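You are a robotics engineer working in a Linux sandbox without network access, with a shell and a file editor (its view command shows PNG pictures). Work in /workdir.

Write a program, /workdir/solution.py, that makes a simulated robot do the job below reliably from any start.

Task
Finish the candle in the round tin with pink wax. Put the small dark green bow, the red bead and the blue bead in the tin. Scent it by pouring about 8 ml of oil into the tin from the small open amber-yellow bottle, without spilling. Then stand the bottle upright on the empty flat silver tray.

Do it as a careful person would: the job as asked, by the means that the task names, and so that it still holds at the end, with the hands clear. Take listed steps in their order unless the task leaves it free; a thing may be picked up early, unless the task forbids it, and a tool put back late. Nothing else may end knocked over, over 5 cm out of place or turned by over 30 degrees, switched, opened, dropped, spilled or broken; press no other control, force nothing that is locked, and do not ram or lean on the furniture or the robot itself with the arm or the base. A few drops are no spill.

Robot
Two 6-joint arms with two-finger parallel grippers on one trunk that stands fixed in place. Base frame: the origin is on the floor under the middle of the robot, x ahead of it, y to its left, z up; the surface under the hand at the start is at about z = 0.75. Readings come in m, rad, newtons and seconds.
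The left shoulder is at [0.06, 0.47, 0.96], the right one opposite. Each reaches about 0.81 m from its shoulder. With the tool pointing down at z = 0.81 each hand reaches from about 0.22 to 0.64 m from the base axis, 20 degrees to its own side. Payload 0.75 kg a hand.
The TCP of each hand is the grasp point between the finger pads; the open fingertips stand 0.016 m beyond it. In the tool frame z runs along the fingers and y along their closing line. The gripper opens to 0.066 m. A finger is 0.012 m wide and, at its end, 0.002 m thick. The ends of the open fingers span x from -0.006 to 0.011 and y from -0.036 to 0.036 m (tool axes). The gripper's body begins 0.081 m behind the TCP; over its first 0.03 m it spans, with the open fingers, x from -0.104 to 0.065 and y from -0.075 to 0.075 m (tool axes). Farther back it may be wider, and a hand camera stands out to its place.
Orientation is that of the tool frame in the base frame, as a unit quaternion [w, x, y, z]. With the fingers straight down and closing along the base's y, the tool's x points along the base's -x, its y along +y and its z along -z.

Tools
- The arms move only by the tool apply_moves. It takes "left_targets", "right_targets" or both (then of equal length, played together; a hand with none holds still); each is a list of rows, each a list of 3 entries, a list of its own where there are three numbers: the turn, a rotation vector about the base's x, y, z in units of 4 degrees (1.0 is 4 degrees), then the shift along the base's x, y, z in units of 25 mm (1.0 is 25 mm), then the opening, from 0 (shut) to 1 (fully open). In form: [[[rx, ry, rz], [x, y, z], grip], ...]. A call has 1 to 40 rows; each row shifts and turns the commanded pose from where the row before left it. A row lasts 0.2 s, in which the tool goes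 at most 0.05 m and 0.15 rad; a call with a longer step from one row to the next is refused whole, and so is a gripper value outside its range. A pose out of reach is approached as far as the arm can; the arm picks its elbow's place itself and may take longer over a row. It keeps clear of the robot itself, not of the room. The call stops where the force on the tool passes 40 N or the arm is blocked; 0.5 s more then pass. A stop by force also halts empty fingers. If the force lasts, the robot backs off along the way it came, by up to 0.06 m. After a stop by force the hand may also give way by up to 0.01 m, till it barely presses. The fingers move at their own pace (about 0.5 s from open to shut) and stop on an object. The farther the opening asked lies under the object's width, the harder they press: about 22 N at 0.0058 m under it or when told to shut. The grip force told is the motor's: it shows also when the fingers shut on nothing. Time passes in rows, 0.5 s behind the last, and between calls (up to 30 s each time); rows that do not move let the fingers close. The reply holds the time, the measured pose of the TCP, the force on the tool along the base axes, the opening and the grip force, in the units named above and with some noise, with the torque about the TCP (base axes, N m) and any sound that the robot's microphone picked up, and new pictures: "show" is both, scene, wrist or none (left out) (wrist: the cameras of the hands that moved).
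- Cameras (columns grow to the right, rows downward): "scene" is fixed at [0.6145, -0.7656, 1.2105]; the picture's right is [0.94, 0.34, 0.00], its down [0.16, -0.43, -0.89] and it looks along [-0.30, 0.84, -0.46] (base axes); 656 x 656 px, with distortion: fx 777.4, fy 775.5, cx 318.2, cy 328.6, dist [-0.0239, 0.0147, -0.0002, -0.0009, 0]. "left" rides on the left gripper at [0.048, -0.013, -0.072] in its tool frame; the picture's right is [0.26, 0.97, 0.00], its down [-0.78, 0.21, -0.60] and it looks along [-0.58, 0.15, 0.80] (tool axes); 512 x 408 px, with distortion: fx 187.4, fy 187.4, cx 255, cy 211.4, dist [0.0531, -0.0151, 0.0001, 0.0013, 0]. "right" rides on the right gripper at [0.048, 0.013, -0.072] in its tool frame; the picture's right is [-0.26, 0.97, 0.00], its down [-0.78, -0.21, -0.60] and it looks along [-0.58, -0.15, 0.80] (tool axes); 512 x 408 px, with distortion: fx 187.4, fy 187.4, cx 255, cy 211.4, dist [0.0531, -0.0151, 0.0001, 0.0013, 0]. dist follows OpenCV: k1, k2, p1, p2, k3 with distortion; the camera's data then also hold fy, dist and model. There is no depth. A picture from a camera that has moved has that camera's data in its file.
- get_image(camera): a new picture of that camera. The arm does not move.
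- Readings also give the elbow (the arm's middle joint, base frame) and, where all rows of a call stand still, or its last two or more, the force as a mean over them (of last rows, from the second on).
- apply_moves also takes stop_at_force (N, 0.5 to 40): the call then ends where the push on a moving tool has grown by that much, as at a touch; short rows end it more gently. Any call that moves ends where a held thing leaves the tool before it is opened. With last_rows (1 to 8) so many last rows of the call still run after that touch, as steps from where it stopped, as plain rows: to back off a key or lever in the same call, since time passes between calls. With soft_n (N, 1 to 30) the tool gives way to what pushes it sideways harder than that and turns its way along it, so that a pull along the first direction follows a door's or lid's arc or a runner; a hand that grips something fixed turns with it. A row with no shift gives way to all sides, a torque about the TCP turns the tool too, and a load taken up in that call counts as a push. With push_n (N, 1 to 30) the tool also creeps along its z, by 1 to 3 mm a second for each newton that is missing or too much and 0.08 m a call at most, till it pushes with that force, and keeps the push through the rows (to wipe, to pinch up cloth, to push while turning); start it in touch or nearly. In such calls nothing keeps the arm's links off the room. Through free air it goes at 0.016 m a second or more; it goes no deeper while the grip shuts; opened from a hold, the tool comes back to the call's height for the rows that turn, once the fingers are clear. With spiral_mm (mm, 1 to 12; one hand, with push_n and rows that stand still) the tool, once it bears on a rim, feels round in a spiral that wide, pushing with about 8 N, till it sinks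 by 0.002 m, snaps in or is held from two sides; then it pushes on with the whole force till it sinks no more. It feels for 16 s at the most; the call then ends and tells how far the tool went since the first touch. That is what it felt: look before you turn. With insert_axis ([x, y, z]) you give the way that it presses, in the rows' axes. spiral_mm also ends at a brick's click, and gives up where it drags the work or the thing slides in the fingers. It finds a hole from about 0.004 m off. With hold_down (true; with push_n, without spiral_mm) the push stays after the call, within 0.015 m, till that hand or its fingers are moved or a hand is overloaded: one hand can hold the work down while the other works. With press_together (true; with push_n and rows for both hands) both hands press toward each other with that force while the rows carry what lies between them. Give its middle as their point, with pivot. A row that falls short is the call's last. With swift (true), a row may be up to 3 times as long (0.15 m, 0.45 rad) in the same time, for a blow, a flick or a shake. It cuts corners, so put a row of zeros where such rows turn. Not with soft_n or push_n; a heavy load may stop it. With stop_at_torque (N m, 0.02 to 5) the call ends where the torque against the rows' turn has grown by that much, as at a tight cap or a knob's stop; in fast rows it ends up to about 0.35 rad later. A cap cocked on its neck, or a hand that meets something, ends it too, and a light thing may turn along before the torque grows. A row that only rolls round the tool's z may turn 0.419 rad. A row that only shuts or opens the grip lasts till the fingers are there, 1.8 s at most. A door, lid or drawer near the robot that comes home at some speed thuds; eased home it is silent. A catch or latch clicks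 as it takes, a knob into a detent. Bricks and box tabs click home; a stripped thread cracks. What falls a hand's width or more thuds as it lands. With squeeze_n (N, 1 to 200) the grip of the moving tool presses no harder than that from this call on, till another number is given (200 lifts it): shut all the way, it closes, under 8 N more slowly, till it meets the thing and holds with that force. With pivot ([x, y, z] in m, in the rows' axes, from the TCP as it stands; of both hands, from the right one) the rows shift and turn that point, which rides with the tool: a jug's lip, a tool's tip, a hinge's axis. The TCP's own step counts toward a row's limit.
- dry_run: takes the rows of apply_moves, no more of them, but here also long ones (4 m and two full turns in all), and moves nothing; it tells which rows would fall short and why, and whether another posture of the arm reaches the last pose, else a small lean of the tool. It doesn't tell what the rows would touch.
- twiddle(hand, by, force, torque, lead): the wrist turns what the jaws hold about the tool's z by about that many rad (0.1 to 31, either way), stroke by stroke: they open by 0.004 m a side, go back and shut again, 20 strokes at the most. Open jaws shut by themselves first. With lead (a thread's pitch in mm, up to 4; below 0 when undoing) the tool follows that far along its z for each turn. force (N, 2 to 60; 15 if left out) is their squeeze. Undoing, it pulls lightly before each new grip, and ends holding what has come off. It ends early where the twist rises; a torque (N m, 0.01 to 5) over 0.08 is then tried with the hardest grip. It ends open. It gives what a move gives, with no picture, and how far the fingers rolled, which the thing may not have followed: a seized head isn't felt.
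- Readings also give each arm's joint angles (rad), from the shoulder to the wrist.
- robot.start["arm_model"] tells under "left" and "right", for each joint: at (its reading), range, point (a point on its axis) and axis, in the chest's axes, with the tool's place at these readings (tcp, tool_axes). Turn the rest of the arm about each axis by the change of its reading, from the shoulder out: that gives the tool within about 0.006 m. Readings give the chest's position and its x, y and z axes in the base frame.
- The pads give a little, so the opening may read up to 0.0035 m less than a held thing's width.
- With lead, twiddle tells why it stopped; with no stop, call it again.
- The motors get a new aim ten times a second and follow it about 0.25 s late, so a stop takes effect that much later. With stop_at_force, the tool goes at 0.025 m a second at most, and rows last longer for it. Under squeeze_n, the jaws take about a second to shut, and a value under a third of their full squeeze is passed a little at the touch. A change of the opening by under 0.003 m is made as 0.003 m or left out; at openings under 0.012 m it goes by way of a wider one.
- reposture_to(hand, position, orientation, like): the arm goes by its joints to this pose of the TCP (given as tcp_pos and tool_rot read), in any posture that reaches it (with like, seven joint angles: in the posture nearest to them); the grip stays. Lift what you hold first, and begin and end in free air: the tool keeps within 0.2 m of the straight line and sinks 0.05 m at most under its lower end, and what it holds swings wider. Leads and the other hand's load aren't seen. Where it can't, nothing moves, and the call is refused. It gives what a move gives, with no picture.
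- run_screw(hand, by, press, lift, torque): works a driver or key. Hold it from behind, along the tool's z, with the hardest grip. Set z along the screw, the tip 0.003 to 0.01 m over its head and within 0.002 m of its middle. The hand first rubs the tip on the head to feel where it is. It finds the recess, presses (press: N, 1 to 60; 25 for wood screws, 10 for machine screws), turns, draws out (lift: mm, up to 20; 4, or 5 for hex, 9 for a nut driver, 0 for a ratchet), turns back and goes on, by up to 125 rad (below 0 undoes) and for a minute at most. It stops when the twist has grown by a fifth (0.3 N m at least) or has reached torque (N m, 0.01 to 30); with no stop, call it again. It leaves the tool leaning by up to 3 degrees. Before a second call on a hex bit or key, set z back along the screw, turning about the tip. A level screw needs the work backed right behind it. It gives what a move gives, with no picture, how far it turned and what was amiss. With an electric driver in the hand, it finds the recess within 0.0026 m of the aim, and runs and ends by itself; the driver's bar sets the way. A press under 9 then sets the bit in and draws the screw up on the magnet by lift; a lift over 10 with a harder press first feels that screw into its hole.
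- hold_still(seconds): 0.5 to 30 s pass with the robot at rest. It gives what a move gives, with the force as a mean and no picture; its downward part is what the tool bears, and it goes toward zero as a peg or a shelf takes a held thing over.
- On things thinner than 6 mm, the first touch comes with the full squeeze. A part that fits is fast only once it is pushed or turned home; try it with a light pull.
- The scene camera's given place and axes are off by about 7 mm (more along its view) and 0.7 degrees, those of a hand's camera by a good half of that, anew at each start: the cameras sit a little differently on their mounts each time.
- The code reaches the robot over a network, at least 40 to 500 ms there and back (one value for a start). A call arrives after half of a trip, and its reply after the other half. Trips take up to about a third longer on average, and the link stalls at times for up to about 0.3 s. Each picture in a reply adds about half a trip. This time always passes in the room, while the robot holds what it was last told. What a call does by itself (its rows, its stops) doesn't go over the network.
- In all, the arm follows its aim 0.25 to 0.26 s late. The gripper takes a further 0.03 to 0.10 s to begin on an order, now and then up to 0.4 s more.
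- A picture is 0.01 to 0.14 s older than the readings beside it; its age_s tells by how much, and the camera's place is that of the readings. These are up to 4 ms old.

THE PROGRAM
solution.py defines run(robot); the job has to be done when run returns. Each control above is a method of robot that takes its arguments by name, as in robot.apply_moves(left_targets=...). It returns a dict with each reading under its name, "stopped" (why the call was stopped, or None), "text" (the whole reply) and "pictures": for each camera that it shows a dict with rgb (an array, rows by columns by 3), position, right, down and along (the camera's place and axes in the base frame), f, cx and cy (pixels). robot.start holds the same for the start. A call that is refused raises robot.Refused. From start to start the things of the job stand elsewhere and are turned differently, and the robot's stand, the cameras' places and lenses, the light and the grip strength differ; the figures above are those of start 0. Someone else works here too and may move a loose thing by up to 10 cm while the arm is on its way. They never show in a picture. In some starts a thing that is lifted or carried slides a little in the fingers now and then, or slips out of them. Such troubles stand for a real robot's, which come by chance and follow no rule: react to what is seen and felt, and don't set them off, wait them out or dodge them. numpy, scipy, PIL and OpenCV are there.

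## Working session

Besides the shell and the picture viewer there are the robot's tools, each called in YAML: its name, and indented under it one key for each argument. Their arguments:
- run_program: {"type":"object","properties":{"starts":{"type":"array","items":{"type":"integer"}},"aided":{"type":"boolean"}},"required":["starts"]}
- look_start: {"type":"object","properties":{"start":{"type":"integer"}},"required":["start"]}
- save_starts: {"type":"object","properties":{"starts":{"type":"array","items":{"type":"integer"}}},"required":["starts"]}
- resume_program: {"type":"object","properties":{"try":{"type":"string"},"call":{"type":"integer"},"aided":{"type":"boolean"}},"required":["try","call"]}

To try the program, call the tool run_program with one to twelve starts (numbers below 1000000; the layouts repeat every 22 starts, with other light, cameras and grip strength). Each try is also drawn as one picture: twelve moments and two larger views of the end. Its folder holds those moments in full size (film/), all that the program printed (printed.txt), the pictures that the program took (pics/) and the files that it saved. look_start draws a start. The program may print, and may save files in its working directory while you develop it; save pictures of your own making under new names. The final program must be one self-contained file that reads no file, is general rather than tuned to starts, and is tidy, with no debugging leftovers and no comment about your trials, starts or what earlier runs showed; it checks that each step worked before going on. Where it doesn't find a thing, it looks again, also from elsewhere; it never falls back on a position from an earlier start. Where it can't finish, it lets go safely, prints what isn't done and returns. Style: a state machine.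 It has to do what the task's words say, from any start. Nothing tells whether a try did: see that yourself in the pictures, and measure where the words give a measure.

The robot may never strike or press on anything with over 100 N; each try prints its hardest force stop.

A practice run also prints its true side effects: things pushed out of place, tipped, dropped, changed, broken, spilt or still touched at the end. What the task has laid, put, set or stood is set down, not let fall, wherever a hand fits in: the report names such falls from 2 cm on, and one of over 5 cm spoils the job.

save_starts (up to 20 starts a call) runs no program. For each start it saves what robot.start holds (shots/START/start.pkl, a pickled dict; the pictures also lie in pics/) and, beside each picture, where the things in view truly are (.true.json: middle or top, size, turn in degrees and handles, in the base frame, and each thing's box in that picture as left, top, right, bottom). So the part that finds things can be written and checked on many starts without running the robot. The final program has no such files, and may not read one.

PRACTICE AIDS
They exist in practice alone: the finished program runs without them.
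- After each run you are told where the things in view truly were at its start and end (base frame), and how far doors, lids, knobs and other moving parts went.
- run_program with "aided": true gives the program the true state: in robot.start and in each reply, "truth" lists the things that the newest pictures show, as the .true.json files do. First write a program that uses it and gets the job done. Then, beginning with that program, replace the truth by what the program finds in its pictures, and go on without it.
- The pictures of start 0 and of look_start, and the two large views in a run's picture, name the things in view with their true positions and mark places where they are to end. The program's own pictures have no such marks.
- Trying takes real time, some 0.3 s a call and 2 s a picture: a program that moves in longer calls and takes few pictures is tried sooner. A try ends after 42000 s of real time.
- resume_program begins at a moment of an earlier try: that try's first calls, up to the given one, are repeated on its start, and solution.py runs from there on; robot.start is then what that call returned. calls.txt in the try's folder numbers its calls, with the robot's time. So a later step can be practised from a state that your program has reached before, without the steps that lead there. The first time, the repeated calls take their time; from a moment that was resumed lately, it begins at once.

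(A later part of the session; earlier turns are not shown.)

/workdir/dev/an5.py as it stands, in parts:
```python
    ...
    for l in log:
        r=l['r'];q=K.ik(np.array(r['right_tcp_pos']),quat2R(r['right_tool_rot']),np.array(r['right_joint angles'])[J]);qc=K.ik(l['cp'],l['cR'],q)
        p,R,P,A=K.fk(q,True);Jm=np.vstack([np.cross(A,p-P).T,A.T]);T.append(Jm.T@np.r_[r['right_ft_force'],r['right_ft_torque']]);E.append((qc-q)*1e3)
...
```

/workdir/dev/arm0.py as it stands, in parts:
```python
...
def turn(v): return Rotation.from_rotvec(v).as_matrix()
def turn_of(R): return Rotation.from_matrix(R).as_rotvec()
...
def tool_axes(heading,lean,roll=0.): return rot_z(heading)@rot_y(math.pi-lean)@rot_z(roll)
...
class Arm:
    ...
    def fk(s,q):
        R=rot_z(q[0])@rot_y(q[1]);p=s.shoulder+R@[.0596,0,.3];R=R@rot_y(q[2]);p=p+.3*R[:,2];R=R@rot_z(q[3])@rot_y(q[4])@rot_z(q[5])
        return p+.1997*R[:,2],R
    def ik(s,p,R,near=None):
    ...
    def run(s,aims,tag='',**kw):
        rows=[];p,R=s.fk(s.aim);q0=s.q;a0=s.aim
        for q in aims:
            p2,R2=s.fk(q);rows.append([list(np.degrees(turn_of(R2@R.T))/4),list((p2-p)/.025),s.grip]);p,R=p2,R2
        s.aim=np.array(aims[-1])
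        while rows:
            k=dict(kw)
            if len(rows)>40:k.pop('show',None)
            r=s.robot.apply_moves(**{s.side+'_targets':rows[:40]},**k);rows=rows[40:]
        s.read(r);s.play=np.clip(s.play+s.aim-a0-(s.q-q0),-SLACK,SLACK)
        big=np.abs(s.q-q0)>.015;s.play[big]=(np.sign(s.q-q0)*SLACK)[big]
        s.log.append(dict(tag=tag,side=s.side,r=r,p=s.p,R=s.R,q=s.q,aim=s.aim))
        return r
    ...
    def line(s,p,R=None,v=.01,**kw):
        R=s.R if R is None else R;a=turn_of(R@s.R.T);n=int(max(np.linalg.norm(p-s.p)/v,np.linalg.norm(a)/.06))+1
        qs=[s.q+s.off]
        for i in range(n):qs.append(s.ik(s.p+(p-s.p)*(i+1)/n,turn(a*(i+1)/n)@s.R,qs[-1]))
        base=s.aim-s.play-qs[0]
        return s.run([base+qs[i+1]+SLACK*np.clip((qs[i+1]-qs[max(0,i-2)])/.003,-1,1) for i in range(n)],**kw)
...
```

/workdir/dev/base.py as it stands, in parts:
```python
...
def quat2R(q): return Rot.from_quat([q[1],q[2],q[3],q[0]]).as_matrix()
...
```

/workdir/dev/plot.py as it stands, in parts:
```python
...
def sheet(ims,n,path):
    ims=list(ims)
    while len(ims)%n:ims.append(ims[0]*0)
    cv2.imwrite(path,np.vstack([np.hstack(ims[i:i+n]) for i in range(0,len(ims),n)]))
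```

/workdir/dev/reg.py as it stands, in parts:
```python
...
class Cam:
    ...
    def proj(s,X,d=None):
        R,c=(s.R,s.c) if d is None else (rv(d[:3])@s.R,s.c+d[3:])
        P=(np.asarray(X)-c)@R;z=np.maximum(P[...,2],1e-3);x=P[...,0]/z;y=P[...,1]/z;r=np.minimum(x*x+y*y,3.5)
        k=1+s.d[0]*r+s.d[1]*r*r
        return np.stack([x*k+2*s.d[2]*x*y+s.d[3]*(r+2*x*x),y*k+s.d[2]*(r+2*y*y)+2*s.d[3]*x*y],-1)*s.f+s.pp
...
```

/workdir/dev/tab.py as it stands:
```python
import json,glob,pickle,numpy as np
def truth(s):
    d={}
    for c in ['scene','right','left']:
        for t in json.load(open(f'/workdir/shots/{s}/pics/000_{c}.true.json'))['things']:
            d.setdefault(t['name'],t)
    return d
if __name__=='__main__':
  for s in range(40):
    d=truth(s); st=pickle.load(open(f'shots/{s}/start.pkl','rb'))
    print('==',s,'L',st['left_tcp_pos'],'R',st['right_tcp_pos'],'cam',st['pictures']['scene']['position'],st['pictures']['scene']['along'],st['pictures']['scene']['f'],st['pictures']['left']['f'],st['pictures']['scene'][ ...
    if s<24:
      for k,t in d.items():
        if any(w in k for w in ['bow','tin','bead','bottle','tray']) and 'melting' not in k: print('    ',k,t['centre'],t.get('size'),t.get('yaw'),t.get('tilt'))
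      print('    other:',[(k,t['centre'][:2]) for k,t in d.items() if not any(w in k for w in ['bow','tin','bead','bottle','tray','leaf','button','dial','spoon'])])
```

View /workdir/viz/a.png

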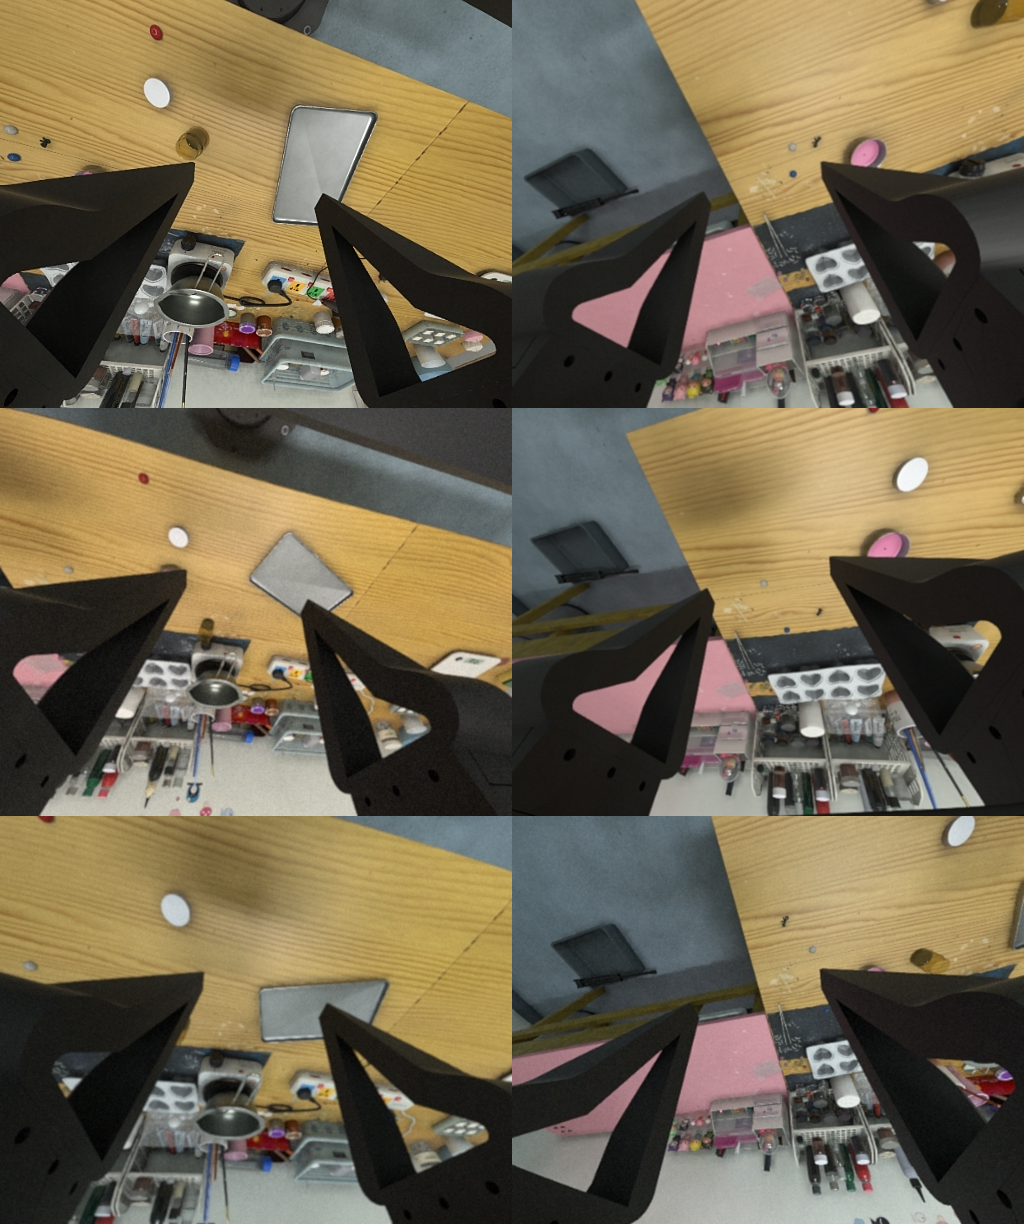

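```bash
cd /workdir; cat > dev/v1.py <<'E'
import sys;sys.path.insert(0,'dev')
import pickle,cv2,numpy as np
from plot import sheet
ims=[]
for run in ('004_start0','004_start22'):
    log=pickle.load(open(f'runs/{run}/log.pkl','rb'))
    P=[l['r']['pictures']['right']['rgb'] for l in log if 'right' in l['r']['pictures']]
    W=[l['r']['right_gripper_width'] for l in log if 'right' in l['r']['pictures']]
    print(len(P),min(W),max(W))
    M=np.percentile(np.array(P)[::3],85,axis=0).astype(np.float32)
    M=np.clip((M/255)**.6*255,0,255).astype(np.uint8)
    ims.append(cv2.resize(M[120:330,110:420,::-1],None,fx=3,fy=3,interpolation=cv2.INTER_CUBIC))
sheet(ims,1,'viz/a.png')
log=pickle.load(open('runs/003_start0/log.pkl','rb'))
print([(i,l['r']['right_gripper_width']) for i,l in enumerate(log) if 'right' in l['r']['pictures']])
E
python dev/v1.py
```

```text
61 0.0659 0.0659
61 0.066 0.066
[(0, 0.0659), (3, 0.0331), (4, 0.0169), (5, 0.0), (6, 0.0659), (7, 0.0659), (9, 0.0659), (11, 0.0659), (13, 0.0659), (15, 0.0659), (17, 0.0659), (19, 0.0659)]
```

View /workdir/viz/a.png

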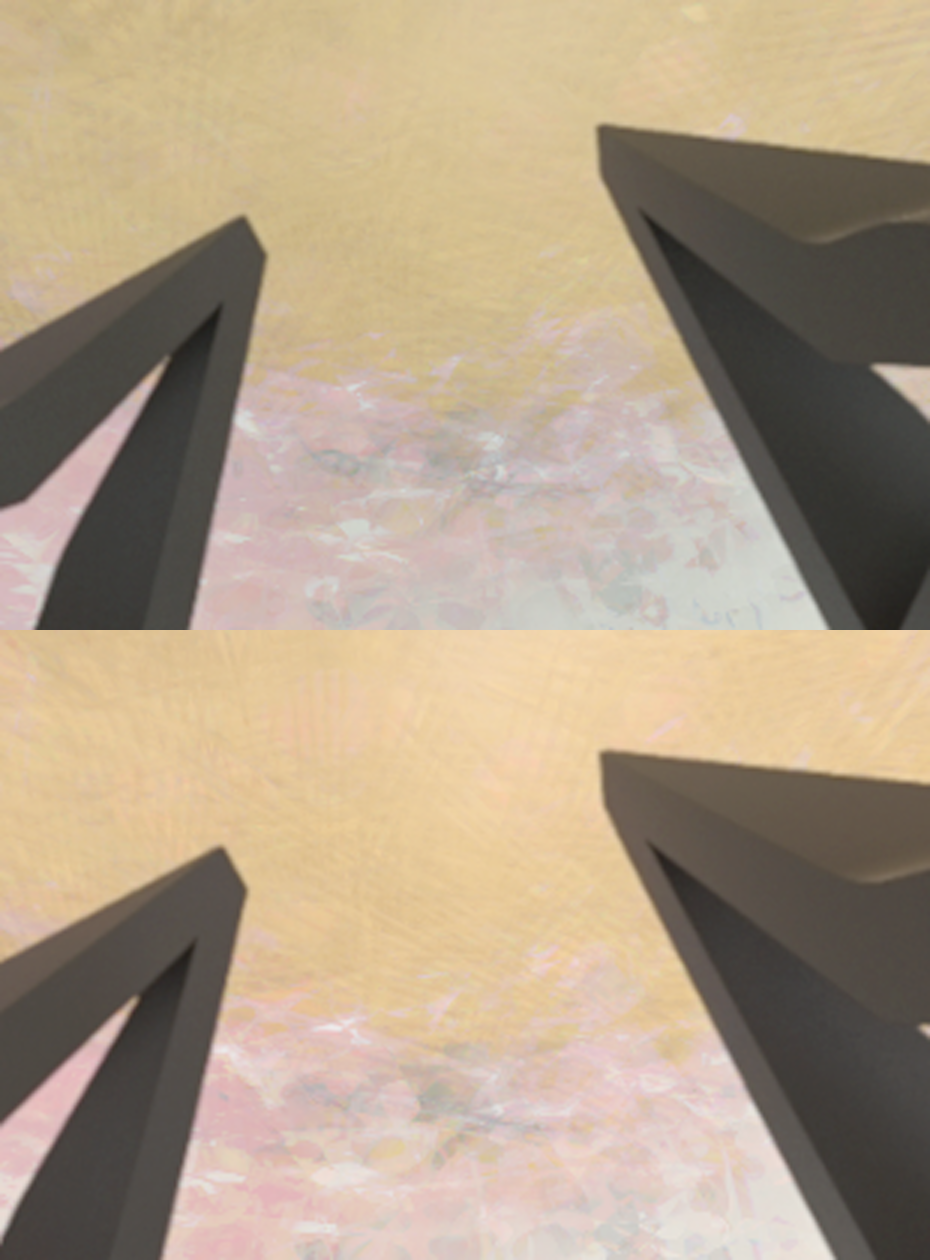

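```bash
cd /workdir; cat > dev/fing2.py <<'E'
import sys;sys.path.insert(0,'dev')
from reg import *
from base import quat2R
from plot import sheet
np.set_printoptions(precision=2,suppress=True,linewidth=190)
def toolcam(r,side):
    c=Cam(r['pictures'][side]);Rt=quat2R(r[side+'_tool_rot']);c.c=Rt.T@(c.c-r[side+'_tcp_pos']);c.R=Rt.T@c.R;c.c0=c.c.copy();c.R0=c.R.copy();c.w=r[side+'_gripper_width'];c.side=side
    c.L=cv2.GaussianBlur(c.rgb.astype(np.float32)[...,0],(0,0),.8);return c
def samp(I,u): return cv2.remap(I,u[...,0].astype(np.float32),u[...,1].astype(np.float32),cv2.INTER_LINEAR)
def pts(g,w):
    A,B,C,D=g.reshape(4,3);o=[];seg=[]
    for s in(1,-1):
        f=lambda P:np.array([P[0],s*(P[1]+w/2),P[2]])
        for a,b,n,t0,t1 in((C,A,10,.1,.93),(A,B,4,.3,.7),(B,D,10,.1,.9)):
            t=np.linspace(t0,t1,n)[:,None];o.append(f(a)*(1-t)+f(b)*t);seg.append(np.tile((f(b)-f(a))*s,(n,1)))
    return np.vstack(o),np.vstack(seg)
def normals(c,X,T):
    u=c.proj(X);t=c.proj(X+T*.01)-u;t/=np.linalg.norm(t,axis=-1,keepdims=True);return u,np.stack([-t[...,1],t[...,0]],-1)
def meas(c,g,reach):
    X,T=pts(g,c.w);u,n=normals(c,X,T);s=np.arange(-reach,reach+.01,.1);P=samp(c.L,u[:,None]+s[None,:,None]*n[:,None]);dP=(P[:,8:]-P[:,:-8]);k=dP.argmax(1)
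    return u+n*(s[k]+.4)[:,None],n,(dP.max(1)>12)&(k>0)&(k<dP.shape[1]-1)
if __name__=='__main__':
    log=pickle.load(open('runs/003_start0/log.pkl','rb'))
    cs=[toolcam(log[i]['r'],'right') for i in (3,4,5,6)]
    c=cs[-1];print(c.c,c.R,c.f,c.pp)
    # corner based: start 0
    U=np.array([(191.0,191.7),(198.3,205),(308.7,161.3),(310,179)])
    def res(x):
        A=np.array([x[3],0,.016]);B=np.array([x[4],0,.016]);w=c.w/2
        X=np.array([A+[0,-w-x[5],0],B+[0,-w-x[6],0],A+[0,w+x[5],0],B+[0,w+x[6],0]])
        return np.r_[(c.proj(X-x[:3])-U).ravel(),(x[3]+x[4])*1e3]
    r=least_squares(res,[0,0,0,.006,-.006,0,0],x_scale=1e-3);print(r.x*1e3,r.fun)
    ims=[cv2.resize(k.rgb[130:270,160:350,::-1],None,fx=3.5,fy=3.5,interpolation=cv2.INTER_CUBIC) for k in cs];sheet(ims,2,'viz/a.png')
E
python dev/fing2.py
```

```text
[ 0.05  0.01 -0.07] [[-0.26 -0.77 -0.58]
 [ 0.97 -0.21 -0.15]
 [-0.   -0.6   0.8 ]] [187.4 187.4] [255.  211.4]
[ 380.35  128.75 -733.29   43.98  -43.98  260.82  259.94] [-0.34 -0.77  0.13 -0.19  0.06  0.77  0.16  0.09 -0.  ]
```

View /workdir/viz/a.png

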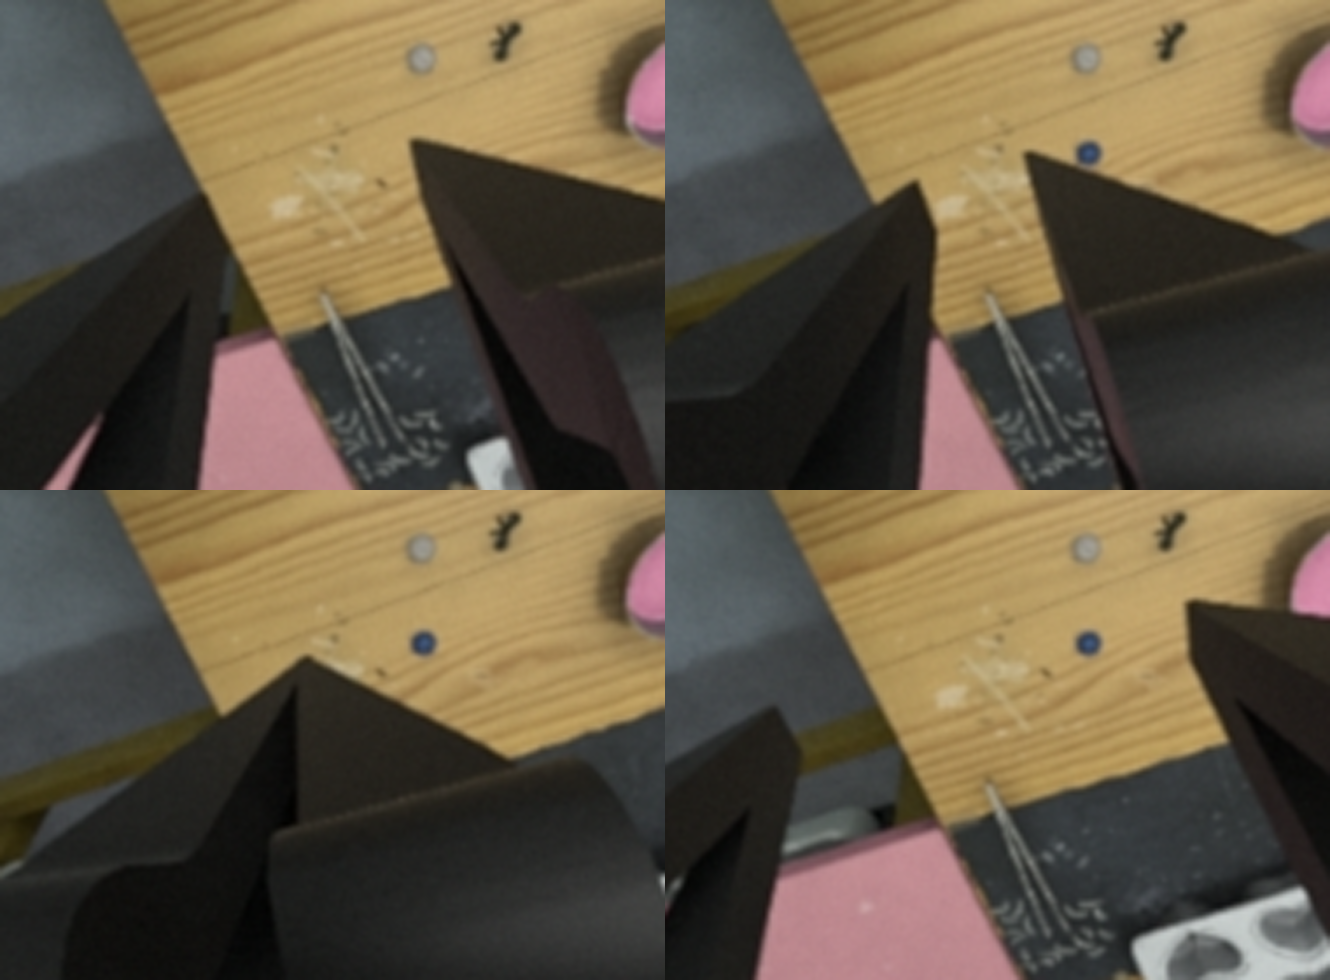

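```bash
cd /workdir; cat > dev/fing3.py <<'E'
from fing2 import *
log=pickle.load(open('runs/004_start0/log.pkl','rb'))
c=toolcam(log[5]['r'] if 'right' in log[5]['r']['pictures'] else [l for l in log if 'right' in l['r']['pictures']][0]['r'],'right')
U=np.array([(191.0,191.7),(198.3,205),(308.7,161.3),(310,179)]);V=np.array([(109.7,236.7),(173.3,329.3),(419.3,174.3),(387,329.3)])
w=c.w/2;m=np.array([1,-1,1])
def dist(X0,X1,u):
    n=np.cross(X0-c.c,X1-c.c);return n@c.ray(u)/np.linalg.norm(n)*187
def res(x):
    A=np.array([x[3],w,.016]);B=np.array([x[4],w,x[5]]);C=np.array([x[6],w+x[7],-.014]);D=np.array([x[8],w+x[9],-.014]);t=x[:3]
    return np.r_[(c.proj(np.array([A*m,B*m,A,B])-t)-U).ravel(),(x[3]-.006)*1e3,dist(A*m-t,C*m-t,V[0]),dist(B*m-t,D*m-t,V[1]),dist(A-t,C-t,V[2]),dist(B-t,D-t,V[3])]
r=least_squares(res,[0,0,0,.006,-.006,.016,.015,.01,-.018,0],x_scale=1e-3);x=r.x;print(x*1e3,r.fun)
g=np.array([x[3],0,.016,x[4],0,x[5],x[6],x[7],-.014,x[8],x[9],-.014])
cams=[toolcam(pickle.load(open(f'shots/{s}/start.pkl','rb')),side) for s in range(40) for side in('right','left')]
def cem(c,g):
    X,T=pts(g,c.w);Ll=np.log(c.L+25);ctr=np.zeros(3);sd=np.ones(3)*.005;rng=np.random.default_rng(0);c.c=c.c0.copy()
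    for k in range(9):
        D=ctr+sd*rng.standard_normal((2000,3));u,n=normals(c,X-D[:,None],T);r=max(1,3-k*.5);sc=np.tanh((samp(Ll,u+r*n)-samp(Ll,u-r*n))/.5).mean(1);e=D[np.argsort(-sc)[:30]];ctr=e.mean(0);sd=e.std(0)+1e-4
    c.c=c.c0+ctr;return sc.max()
S=np.array([cem(c,g) for c in cams]);E=np.array([c.c-c.c0 for c in cams])*1e3
print(S);print(E[::2].mean(0),E[1::2].mean(0),E[::2].std(0),E[1::2].std(0),E[0],E[44])
ims=[]
for c in cams[:12]:
    im=cv2.resize(c.rgb[130:300,110:410,::-1],None,fx=1.5,fy=1.5);X,T=pts(g,c.w);u,n=normals(c,X,T)
    for a,b in zip(u,n):p=(a-[110,130]+.5)*1.5-.5;cv2.line(im,tuple(p.round().astype(int).tolist()),tuple((p+b*5).round().astype(int).tolist()),(0,0,255))
    ims.append(im)
sheet(ims,3,'viz/a.png');pickle.dump((g,E,S),open('dev/fing3.pkl','wb'))
E
python dev/fing3.py
```

```text
[  0.23   3.29  -3.26   6.    -3.92  16.05  10.85  17.   -15.76   3.39] [-0.28 -0.8   0.06 -0.16 -0.02  0.78  0.25  0.08  0.    0.    0.   -0.   -0.  ]
[0.63 0.9  0.69 0.85 0.69 0.89 0.72 0.83 0.66 0.84 0.73 0.81 0.76 0.84 0.68 0.83 0.65 0.79 0.72 0.89 0.67 0.84 0.75 0.89 0.79 0.84 0.66 0.9  0.66 0.87 0.79 0.41 0.76 0.83 0.7  0.83 0.69
 0.9  0.68 0.84 0.64 0.85 0.81 0.87 0.62 0.85 0.73 0.87 0.77 0.85 0.72 0.84 0.66 0.87 0.74 0.81 0.66 0.82 0.78 0.84 0.67 0.85 0.68 0.85 0.71 0.85 0.7  0.81 0.79 0.84 0.69 0.9  0.68 0.84
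 0.68 0.9  0.69 0.85 0.59 0.82]
[-2.32 -0.05  0.52] [-3.62  0.14  2.48] [3.47 2.59 3.95] [3.88 2.68 4.24] [ 0.39  2.8  -4.16] [-2.34  4.    1.6 ]
```

View /workdir/viz/a.png

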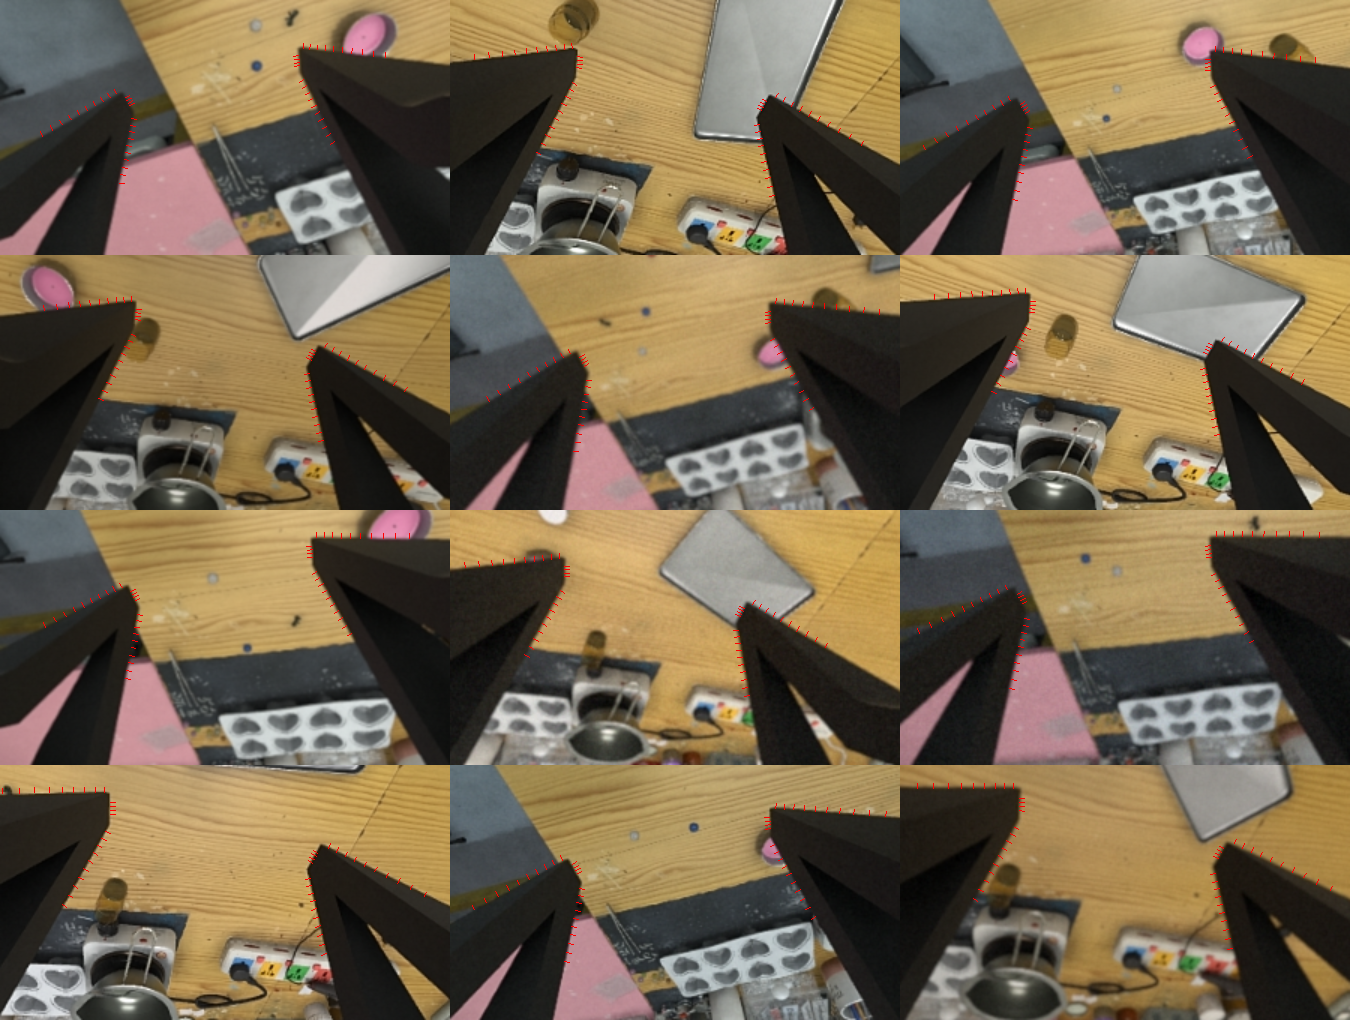

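```bash
cd /workdir; df -h . | tail -1; du -sh runs shots; cat runs/006_start22/pics/011_right.json | head -40; cat > dev/v1.py <<'E'
import sys;sys.path.insert(0,'dev')
from tab import *
for s in range(22):
    d=truth(s);c=lambda n:'(%.3f %.3f)'%tuple(d[n]['centre'][:2]) if n in d else '-'
    print(s,'bow',c('green resin bow'),'red',c('red glass bead'),'blue',c('blue glass bead'),'tin',c('candle tin'),'bot',c('yellow fragrance oil bottle'),'tray',c('cooling tray'),round(d['cooling tray']['yaw']),'cap',c('yellow fragrance oil bottle cap'))
st=pickle.load(open('shots/5/start.pkl','rb'));print({k:v for k,v in st['pictures']['left'].items() if k!='rgb'})
for s in range(0,40,3):
    st=pickle.load(open(f'shots/{s}/start.pkl','rb'));print(st['left_tcp_pos'],st['right_tcp_pos'],st['pictures']['scene']['position'],st['pictures']['scene']['f'],st['pictures']['left']['f'])
E
python dev/v1.py
```

```text
/dev/vda        252G  1.8G   80G   3% /
250M	runs
147M	shots
{"position": [0.3671, -0.1425, 0.8091], "right": [-0.9753, 0.1753, 0.1344], "down": [0.1364, -0.0006, 0.9907], "along": [0.1737, 0.9845, -0.0234], "f": 187.4, "cx": 255.0, "cy": 211.4, "fy": 187.4, "dist": [0.0531, -0.0151, 0.0001, 0.0013, 0], "model": "radial", "age_s": 0.037}0 bow (0.488 -0.269) red (0.297 -0.093) blue (0.529 -0.322) tin (0.537 -0.193) bot (0.405 -0.031) tray (0.412 0.181) 102 cap (0.360 -0.090)
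1 bow (0.308 -0.226) red (0.271 -0.083) blue (0.535 -0.297) tin (0.439 -0.115) bot (0.479 -0.001) tray (0.344 0.247) 39 cap (0.360 -0.040)
2 bow (0.414 -0.301) red (0.336 -0.193) blue (0.415 -0.230) tin (0.548 -0.047) bot (0.482 0.035) tray (0.411 0.208) 174 cap (0.360 -0.040)
3 bow (0.568 -0.156) red (0.285 -0.091) blue (0.606 -0.232) tin (0.452 -0.055) bot (0.569 0.026) tray (0.408 0.227) 154 cap (0.360 -0.040)
4 bow (0.447 -0.082) red (0.305 -0.153) blue (0.455 -0.299) tin (0.546 -0.047) bot (0.568 0.037) tray (0.298 0.219) 6 cap (0.360 -0.040)
5 bow (0.361 -0.268) red (0.356 -0.132) blue (0.493 -0.222) tin (0.556 -0.106) bot (0.572 -0.011) tray (0.349 0.225) -46 cap (0.360 -0.090)
6 bow (0.411 -0.176) red (0.254 -0.218) blue (0.525 -0.046) tin (0.365 -0.100) bot (0.383 0.077) tray (0.358 0.286) -3 cap (0.310 0.010)
7 bow (0.323 -0.055) red (0.411 -0.157) blue (0.445 0.011) tin (0.554 -0.046) bot (0.525 0.106) tray (0.474 0.250) -70 cap (0.360 0.010)
8 bow (0.415 -0.360) red (0.301 -0.215) blue (0.640 -0.288) tin (0.570 -0.192) bot (0.547 -0.096) tray (0.485 0.159) -165 cap (0.360 -0.090)
9 bow (0.346 -0.144) red (0.417 -0.263) blue (0.543 -0.155) tin (0.435 -0.156) bot (0.416 -0.076) tray (0.468 0.117) 152 cap (0.360 -0.090)
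10 bow (0.502 -0.058) red (0.263 -0.097) blue (0.554 -0.204) tin (0.395 -0.064) bot (0.451 0.098) tray (0.425 0.275) -82 cap (0.310 0.010)
11 bow (0.339 -0.075) red (0.269 -0.066) blue (0.384 -0.174) tin (0.568 -0.003) bot (0.461 0.138) tray (0.356 0.327) -129 cap (0.360 0.010)
12 bow (0.509 -0.351) red (0.272 -0.158) blue (0.409 -0.151) tin (0.574 -0.160) bot (0.564 -0.011) tray (0.476 0.197) 98 cap (0.360 -0.090)
13 bow (0.467 -0.367) red (0.488 -0.235) blue (0.446 -0.243) tin (0.494 -0.128) bot (0.557 0.005) tray (0.339 0.263) -165 cap (0.360 -0.090)
14 bow (0.468 -0.261) red (0.281 -0.143) blue (0.567 -0.284) tin (0.441 -0.149) bot (0.330 -0.015) tray (0.463 0.155) 92 cap (0.360 -0.090)
15 bow (0.619 -0.225) red (0.371 -0.100) blue (0.610 -0.129) tin (0.492 -0.105) bot (0.570 0.089) tray (0.390 0.119) 3 cap (0.410 -0.040)
16 bow (0.366 -0.166) red (0.442 -0.215) blue (0.581 -0.082) tin (0.422 -0.105) bot (0.372 0.000) tray (0.415 0.170) -17 cap (0.310 -0.040)
17 bow (0.384 -0.289) red (0.317 -0.228) blue (0.574 -0.286) tin (0.587 -0.189) bot (0.568 -0.060) tray (0.474 0.094) 88 cap (0.360 -0.090)
18 bow (0.376 -0.289) red (0.254 -0.190) blue (0.402 -0.149) tin (0.542 -0.120) bot (0.442 0.042) tray (0.457 0.197) 56 cap (0.360 -0.040)
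19 bow (0.453 -0.216) red (0.384 -0.238) blue (0.612 -0.324) tin (0.523 -0.135) bot (0.494 -0.043) tray (0.370 0.274) 125 cap (0.360 -0.090)
20 bow (0.534 -0.217) red (0.342 -0.239) blue (0.602 -0.198) tin (0.516 -0.060) bot (0.526 0.041) tray (0.473 0.316) 42 cap (0.410 -0.040)
21 bow (0.340 -0.200) red (0.419 -0.003) blue (0.571 -0.247) tin (0.496 -0.100) bot (0.552 -0.021) tray (0.327 0.209) 15 cap (0.360 -0.040)
{'position': array([0.2959, 0.0746, 1.119 ]), 'right': array([-0.2555,  0.9667,  0.0142]), 'down': array([0.7804, 0.1976, 0.5932]), 'along': array([ 0.5706,  0.1627, -0.805 ]), 'f': 187.4, 'cx': 255.0, 'cy': 211.4, 'fy': 187.4, 'dist': array([ 0.0531, -0.0151,  0.0001,  0.0013,  0.    ]), 'model': 'radial', 'age_s': 0.039}
[0.3498, 0.0542, 1.0047] [0.4262, -0.3567, 1.0107] [ 0.6145 -0.7656  1.2105] 777.4 187.4
[0.2777, 0.0842, 1.0615] [0.3607, -0.2101, 1.009] [ 0.8486 -0.4146  1.4704] 718.4 187.4
[0.3376, 0.1066, 1.0102] [0.3211, -0.1495, 1.0354] [ 0.8758 -0.3518  1.3066] 832.9 187.4
[0.2881, 0.0353, 1.056] [0.3543, -0.335, 1.0568] [ 0.6264 -0.3982  1.56  ] 869.6 187.4
[0.3481, 0.0635, 0.9803] [0.3377, -0.2471, 1.0822] [ 0.2865 -0.8244  1.1877] 813.8 187.4
[0.3475, 0.0667, 0.9798] [0.3164, -0.1591, 1.0702] [0.9323 0.2945 1.4693] 681.9 187.4
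[0.3489, 0.059, 0.9803] [0.4069, -0.2953, 1.0339] [-0.0795 -0.4676  1.3958] 786.8 187.4
[0.3364, 0.1098, 0.9808] [0.3615, -0.2111, 1.0201] [0.9446 0.0192 1.5352] 691.7 187.4
[0.2858, 0.0488, 1.0438] [0.3064, -0.1782, 1.1032] [ 0.6881 -0.4144  1.5454] 740.4 187.4
[0.3434, 0.0877, 1.0432] [0.3547, -0.2215, 1.0359] [ 0.6233 -0.5312  1.4513] 671.4 187.4
[0.3538, 0.0172, 0.9789] [0.4241, -0.3158, 1.0424] [ 0.8122 -0.7497  1.0905] 769.3 187.4
[0.3295, 0.1299, 1.0435] [0.3201, -0.1523, 1.0246] [ 0.465  -1.0216  1.1758] 869.6 187.4
[0.3515, 0.0436, 1.0056] [0.4268, -0.4086, 1.0347] [0.9979 0.1411 1.3101] 584.5 187.4
[0.288, 0.0327, 1.0543] [0.4479, -0.3255, 1.0312] [ 0.9884 -0.872   1.4613] 869.6 187.4
```

```bash
cd /workdir; cat > dev/svopt.py <<'E'
import sys;sys.path.insert(0,'dev')
from tab import *
from arm0 import *
np.set_printoptions(precision=2,suppress=True,linewidth=190)
class K(Arm):
    def __init__(s,side):s.side=side;s.shoulder=np.array([.06,.47 if side=='left' else -.47,.96])
def mount(side):
    m=1 if side=='right' else -1
    R=Rotation.from_matrix(np.array([[-.26*m,.97,0],[-.78,-.21*m,-.6],[-.58,-.15*m,.8]]).T).as_matrix();return np.array([.048,.013*m,-.072]),R
import cv2
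MASK=np.ones((408,512),np.uint8)
cv2.fillPoly(MASK,[np.array([(0,280),(191,175),(215,200),(165,408),(0,408)]),np.array([(512,170),(295,145),(295,185),(400,408),(512,408)])],0)
def proj(A,q,x,X):
    p,R=A.fk(q+x[:6]);t,Rm=mount(A.side);c=p+R@(t+x[9:12]);P=(X-c)@(R@turn(x[6:9])@Rm)
    return P[:,:2]/np.maximum(P[:,2:],1e-3)*187.4+[255,211],np.linalg.norm(P,axis=1)
def vis(A,q,X):
    u,d=proj(A,q,np.zeros(12),X);ok=(u[:,0]>15)&(u[:,0]<497)&(u[:,1]>15)&(u[:,1]<390)&(d<.42);v=np.clip(u,0,[511,407]).astype(int)
    if A.side=='left':v[:,0]=511-v[:,0]
    return ok&(MASK[v[:,1],v[:,0]]>0)
LM=[]
for s in range(22):
    d=truth(s);LM.append(np.array([d[n]['centre'] for n in('green resin bow','red glass bead','blue glass bead','candle tin','yellow fragrance oil bottle cap')]))
def info(A,q):
    o=[]
    for X in LM:
        u0,_=proj(A,q,np.zeros(12),X);J=np.zeros((5,2,22))
        for i in range(12):e=np.zeros(12);e[i]=1e-5;J[:,:,i]=(proj(A,q,e,X)[0]-u0)/1e-5
        for i in range(2):
            e=np.zeros(3);e[i]=1e-5;du=(proj(A,q,np.zeros(12),X+e)[0]-u0)/1e-5
            for k in range(5):J[k,:,12+2*k+i]=du[k]
        J=(J*vis(A,q,X)[:,None,None]*np.array([1,1,1,.5,1])[:,None,None]).reshape(10,22)/.7;o.append(J.T@J)
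    return np.array(o)
def work(A):
    m=1 if A.side=='right' else -1;o=[]
    W=[((.3,-.15,.77),.9,0),((.5,-.3,.77),.3,0),((.6,-.15,.77),.5,.4),((.45,0,.79),1.4,.96),((.5,-.1,.83),.2,.96)] if m==1 else [((.4,.2,.79),-1.2,.96),((.5,.05,.79),-.3,.96),((.45,-.05,.83),-1.3,.96)]
    for p,h,l in W:
        q=A.ik(np.array(p),tool_axes(h,l));p0,R0=A.fk(q);J=np.zeros((6,22))
        for i in range(6):e=np.zeros(6);e[i]=1e-5;p1,R1=A.fk(q+e);J[:,i]=np.r_[(p1-p0)*1e3,np.degrees(turn_of(R1@R0.T))*2]/1e-5
        o.append(J)
    return np.vstack(o)
for side in('right','left'):
    A=K(side);rng=np.random.default_rng(1);C=[]
    G=np.array([(x,y,.755) for x in np.arange(.24,.69,.04) for y in (np.arange(-.42,.1,.04) if side=='right' else np.arange(-.06,.42,.04))])
    while len(C)<500:
        P=np.array([rng.choice(np.arange(.25,.58,.05)),rng.choice(np.arange(-.35,.36,.05)),.95,rng.choice(np.arange(-120,121,30)),rng.choice([0,0,15,30,45]),0])
        q=A.ik(P[:3],tool_axes(*np.radians(P[3:])))
        if q is None or q[4]<.4 or q[4]>2 or q[2]<.5 or q[2]>2.6 or abs(q[3])>1.5 or abs(q[5])>2.4 or q[1]<-1:continue
        if (A.fk(q)[0]-.2*A.fk(q)[1][:,2])[0]<.2:continue
        C.append((P,info(A,q),vis(A,q,G),q))
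    P0=np.diag(1/np.r_[[.01,.04,.04,.06,.06,.06],[.006]*3,[.0008]*3,[.004]*10]**2);Wk=work(A)
    def cost(S,show=False):
        H=P0+sum(C[i][1] for i in S);e=np.sqrt(np.einsum('ij,njk,ik->ni',Wk,np.linalg.inv(H),Wk));cv=sum(C[i][2].astype(int) for i in S)
        if show:print(e.mean(0).reshape(-1,6),e.max(0).reshape(-1,6).max(0),(cv<1).mean(),(cv<2).mean())
        return np.sqrt((e**2).mean())+3*(cv<1).mean()+1*(cv<2).mean()
    S=[]
    for k in range(7):S.append(min(range(len(C)),key=lambda i:cost(S+[i])))
    for r in range(2):
        for k in range(7):S[k]=min(range(len(C)),key=lambda i:cost(S[:k]+[i]+S[k+1:]))
    for i in S:print(C[i][0],C[i][3])
    cost(S,True)
E
time python dev/svopt.py
```

```text
[  0.3   -0.1    0.95 120.     0.     0.  ] [ 1.    0.32  1.51  0.    1.31 -1.1 ]
[ 0.55 -0.2   0.95 60.    0.    0.  ] [ 0.5   0.83  0.64  0.    1.67 -0.54]
[ 0.35 -0.    0.95  0.    0.    0.  ] [ 1.02  0.78  0.74 -0.    1.63  1.02]
[  0.35  -0.25   0.95 -30.    15.     0.  ] [ 0.79  0.04  1.93 -0.28  1.12  1.43]
[ 0.45 -0.3   0.95 60.   45.    0.  ] [ 0.15  0.04  2.11  1.01  0.71 -1.61]
[  0.5   -0.25   0.95 -90.    30.     0.  ] [ 0.63  0.73  0.91 -0.43  1.81  2.16]
[  0.55  -0.2    0.95 120.    30.     0.  ] [ 0.33  0.89  0.61  0.52  1.73 -1.71]
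[[1.14 1.02 0.94 0.28 0.25 0.82]
 [0.8  1.54 1.11 0.16 0.35 0.82]
 [1.17 1.91 1.51 0.32 0.34 0.77]
 [1.68 1.46 1.26 0.19 0.61 0.62]
 [1.36 1.69 1.2  0.62 0.25 0.6 ]] [1.79 2.02 2.08 0.76 0.67 0.87] 0.0 0.0641025641025641
[  0.35   0.05   0.95 -90.    45.     0.  ] [-0.77  0.27  1.79 -0.92  0.7   1.42]
[ 0.35 -0.    0.95  0.    0.    0.  ] [-1.02  0.78  0.74  0.    1.63 -1.02]
[  0.45   0.15   0.95 -30.     0.     0.  ] [-0.69  0.55  1.14  0.    1.45 -0.16]
[   0.25   -0.05    0.95 -120.      0.      0.  ] [-1.22  0.79  0.72 -0.    1.64  0.87]
[ 0.45  0.15  0.95 30.    0.    0.  ] [-0.69  0.55  1.14  0.    1.45 -1.21]
[   0.45   -0.      0.95 -120.     45.      0.  ] [-0.65  0.94  0.63 -0.78  1.49  1.48]
[ 0.55  0.25  0.95 30.    0.    0.  ] [-0.42  0.69  0.89  0.    1.56 -0.95]
[[1.16 1.15 0.61 0.36 0.61 0.59]
 [1.38 1.64 0.98 0.65 0.31 0.63]
 [1.53 1.31 1.   0.26 0.65 0.58]] [1.8  2.11 1.37 0.79 0.72 0.77] 0.0 0.18055555555555555
real	0m37.854s
user	0m37.918s
sys	0m0.076s
```

```bash
mkdir -p /workdir/src; cd /workdir; cat > src/a_head.py <<'E'
"""Finish a candle: put a bow and two beads in the tin, pour oil in, stand the bottle on the tray.

Lengths are in metres, angles in radians, volumes in millilitres, places in the base frame.
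"""
import math
from dataclasses import dataclass, field

import cv2
import numpy as np
from scipy.optimize import least_squares
from scipy.spatial.transform import Rotation

TABLE = 0.75
UP = np.array([0.0, 0.0, 1.0])


class Trouble(Exception):
    """A step has not worked."""


# ---------------------------------------------------------------------------------------------
# Geometry

def rot(axis, angle):
    """Rotation matrices about x, y or z (0, 1, 2) for an array of angles."""
    angle = np.asarray(angle, float)
    i, j = (axis + 1) % 3, (axis + 2) % 3
    out = np.zeros(angle.shape + (3, 3))
    out[..., axis, axis] = 1
    out[..., i, i] = out[..., j, j] = np.cos(angle)
    out[..., j, i], out[..., i, j] = np.sin(angle), -np.sin(angle)
    return out


def turn(vector):
    return Rotation.from_rotvec(vector).as_matrix()


def turn_of(matrix):
    return Rotation.from_matrix(matrix).as_rotvec()


def length(vectors):
    return np.linalg.norm(vectors, axis=-1)


def unit(vectors):
    return vectors / (length(vectors)[..., None] + 1e-12)


def level(heading):
    """Level unit vectors with these headings."""
    return rot(2, heading)[..., 0]


def tool_axes(heading, lean):
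    """The tool with its closing line level and its fingers leaning from straight down to `heading`."""
    return rot(2, heading) @ rot(1, math.pi - np.asarray(lean))


E
cat > src/b_arm.py <<'E'
# ---------------------------------------------------------------------------------------------
# Arms

UPPER_ARM, FOREARM, HAND = np.array([0.0596, 0.0, 0.3]), 0.3, 0.1997
JOINT_LOW = np.array([-2.9, -1.5, 0.45, -2.9, 0.22, -2.9])      # clear of stops and singular postures
JOINT_HIGH = np.array([2.9, 1.18, 2.95, 2.9, 2.1, 2.9])
SLACK = np.array([2.5, 18, 9, 5, 5, 7]) * 1e-3                  # how far a joint trails its aim
FULL_OPENING = 0.066


class Arm:
    """One arm. A posture is six true joint angles; `errors` holds what the readings lack."""

    def __init__(self, robot, side):
        self.robot, self.side = robot, side
        self.mirror = 1 if side == "right" else -1
        self.shoulder = np.array([0.06, -0.47 * self.mirror, 0.96])
        self.errors = np.zeros(12)      # joint offsets, then turn and shift of the camera on its mount
        self.mount = np.zeros(3)        # that shift as the fingertips show it
        self.opening = FULL_OPENING
        self.read(robot.start)
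        self.aim, self.play = self.reading.copy(), np.zeros(6)

    def joints_in(self, reply):
        m = self.mirror
        return np.array(reply[self.side + "_joint angles"])[[0, 1, 3, 4, 5, 6]] * [m, 1, 1, m, 1, m]

    def read(self, reply):
        self.reading = self.joints_in(reply)
        self.width = reply[self.side + "_gripper_width"]

    @property
    def posture(self):
        return self.reading + self.errors[:6]

    @property
    def pose(self):
        return self.forward(self.posture)

    def links(self, q):
        """Elbow, wrist and tool axes of postures."""
        axes = rot(2, q[..., 0]) @ rot(1, q[..., 1])
        elbow = self.shoulder + axes @ UPPER_ARM
        axes = axes @ rot(1, q[..., 2])
        wrist = elbow + FOREARM * axes[..., 2]
        return elbow, wrist, axes @ rot(2, q[..., 3]) @ rot(1, q[..., 4]) @ rot(2, q[..., 5])

    def forward(self, q):
        _, wrist, axes = self.links(q)
        return wrist + HAND * axes[..., 2], axes

    def inverse(self, place, axes):
        """Postures for tool poses; NaN where there is none."""
        x, y, z = np.moveaxis(place - HAND * axes[..., 2] - self.shoulder, -1, 0)
        upper, kink = length(UPPER_ARM), math.atan2(UPPER_ARM[0], UPPER_ARM[2])
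        cosine = (x * x + y * y + z * z - upper ** 2 - FOREARM ** 2) / (2 * upper * FOREARM)
        bend = np.arccos(np.clip(cosine, -1, 1))
        waist = np.arctan2(y, x)
        pitch = np.arctan2(np.hypot(x, y), z) - np.arctan2(FOREARM * np.sin(bend), upper + FOREARM * np.cos(bend))
        w = np.swapaxes(rot(2, waist) @ rot(1, pitch + bend), -1, -2) @ axes
        q = np.stack([waist, pitch - kink, bend + kink, np.arctan2(w[..., 1, 2], w[..., 0, 2]),
                      np.arccos(np.clip(w[..., 2, 2], -1, 1)), np.arctan2(w[..., 2, 1], -w[..., 2, 0])], -1)
        return np.where(((q > JOINT_LOW) & (q < JOINT_HIGH)).all(-1, keepdims=True), q, np.nan)

    def line(self, start, place, axes):
        """The postures along a straight line from the posture `start` to a pose, or None."""
        from_place, from_axes = self.forward(start)
        swing = turn_of(axes @ from_axes.T)
        share = np.linspace(0, 1, 2 + int(max(length(place - from_place) / 0.01, length(swing) / 0.06)))[1:, None]
        path = np.vstack([start, self.inverse(from_place + share * (place - from_place), turn(share * swing) @ from_axes)])
        return path if np.abs(np.diff(path, axis=0)).max() < 0.4 else None

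    def follow(self, path, speed=0.15, spin=0.45, **options):
        """Move through postures, leading each joint by its slack."""
        steps = np.maximum(length(np.diff(self.forward(path)[0], axis=0)) / speed,
                           np.abs(np.diff(path, axis=0)).sum(1) / 2 / spin)
        steps = np.maximum(steps, np.abs(np.diff(path, axis=0)).max(1) / spin)
        clock = np.r_[0, np.cumsum(steps + 1e-9)]
        times = np.linspace(0, clock[-1], 2 + int(clock[-1] / 0.2))
        postures = np.stack([np.interp(times, clock, joint) for joint in path.T], -1)
        sag, lead, aims = self.aim - self.play - self.posture, self.play, []
        for before, after in zip(postures, postures[1:]):
            lead = np.clip(lead + SLACK * (after - before) / 0.001, -SLACK, SLACK)
            aims.append(after + sag + lead)
        self.send(aims, **options)

    def settle(self, place, axes, within=0.0015, tries=4):
        """Close in on a pose near by; returns the distance left."""
        for _ in range(tries):
            now, now_axes = self.pose
            goal = self.inverse(place, now_axes if length(turn_of(axes @ now_axes.T)) < 0.02 else axes)
            if length(place - now) < within or np.isnan(goal).any():
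                break
            gap = goal - self.posture
            worth = np.abs(gap) > np.array([1, 1, 1.5, 4, 3, 6]) * 1e-3
            self.send([self.aim + np.where(worth, 0.85 * gap + np.sign(gap) * SLACK - self.play, -self.play / 2)])
        return length(place - self.pose[0])

    def grip(self, opening, **options):
        self.opening = opening
        self.send([self.aim] * 4, **options)

    def send(self, aims, **options):
        """Give the motors these aims, a row each."""
        aims = np.vstack([self.aim, aims])
        places, axes = self.forward(aims)
        turns = turn_of(axes[1:] @ np.swapaxes(axes[:-1], 1, 2))
        rows = []
        for swing, shift in zip(turns, np.diff(places, axis=0)):
            parts = 1 + int(max(length(swing) / 0.145, length(shift) / 0.048))
            rows += [[(np.degrees(swing) / 4 / parts).tolist(), (shift / 0.025 / parts).tolist(),
                      self.opening / FULL_OPENING]] * parts
        before = self.reading
        for first in range(0, len(rows), 40):
            reply = self.robot.apply_moves(**{self.side + "_targets": rows[first:first + 40]}, **options)
            self.read(reply)
            if reply["stopped"]:
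                self.aim, self.play = self.reading.copy(), np.zeros(6)
                raise Trouble(f"the {self.side} arm stopped: {reply['stopped']}")
        moved = self.reading - before
        self.play = np.clip(self.play + aims[-1] - self.aim - moved, -SLACK, SLACK)
        self.play = np.where(np.abs(moved) > 0.015, np.sign(aims[-1] - aims[max(-4, -len(aims))]) * SLACK, self.play)
        self.aim = aims[-1]


E
cat > dev/rec.py <<'E'
"""dev only: records calls and replies"""
import pickle,cv2,numpy as np,time
class Rec:
    def __init__(s,robot):
        s._r=robot;s.start=robot.start;s.Refused=robot.Refused;s.log=[];s._f=open('log.pkl','wb');s._add('start',{},robot.start);s.tag='';s.last=robot.start
    def _add(s,name,kw,r):
        d=dict(r);d['pictures']={k:{**p,'rgb':cv2.imencode('.png',p['rgb'],[cv2.IMWRITE_PNG_COMPRESSION,1])[1]} for k,p in r.get('pictures',{}).items()}
        pickle.dump(dict(name=name,kw=kw,r=d,tag=getattr(s,'tag','') if name!='start' else ''),s._f);s._f.flush();s.n=s.__dict__.get('n',-1)+1
    def __getattr__(s,name):
        f=getattr(s._r,name)
        def g(*a,**kw):
            r=f(*a,**kw);s._add(name,kw,r);s.last=r;return r
        return g
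def load(run):
    o=[];f=open(f'/workdir/runs/{run}/log.pkl','rb')
    while True:
        try:e=pickle.load(f)
        except Exception:break
        for p in e['r']['pictures'].values():p['rgb']=cv2.imdecode(p['rgb'],1)
        o.append(e)
    return o
E
cat src/a_head.py src/b_arm.py > dev/sol.py
cat > solution.py <<'E'
import sys
sys.path.insert(0,'/workdir/dev')
from sol import *
from rec import Rec
SURVEY={'right':[(.35,-.25,-30,15),(.5,-.25,-90,30),(.35,0,0,0),(.3,-.1,120,0),(.55,-.2,120,30),(.55,-.2,60,0),(.45,-.3,60,45),(.48,-.3,0,10)],
'left':[(.55,.25,30,0),(.45,.15,30,0),(.45,.15,-30,0),(.35,0,0,0),(.35,.05,-90,45),(.45,0,-120,45),(.25,-.05,-120,0),(.35,.2,-30,30)]}
def run(robot):
    robot=Rec(robot);f=open('out.txt','w',buffering=1)
    arms={s:Arm(robot,s) for s in('left','right')}
    def go(a,p,R):
        q=a.inverse(np.array(p),R);a.follow(np.linspace(a.posture,q,20));print(a.side,(a.posture-q).round(3),((a.pose[0]-p)*1e3).round(1),file=f)
    def park(a):go(a,[.3,-.45*a.mirror,1.0],tool_axes(0,0))
    park(arms['right'])
    for s in('left','right'):
        a=arms[s]
        for x,y,h,l in SURVEY[s]:
            go(a,[x,y,.96],tool_axes(math.radians(h),math.radians(l)));r=robot.get_image(camera=s)
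        park(a)
    r=robot.get_image(camera='scene');print(r.keys(),r['text'],file=f)
E
```

```text
(no output)
```

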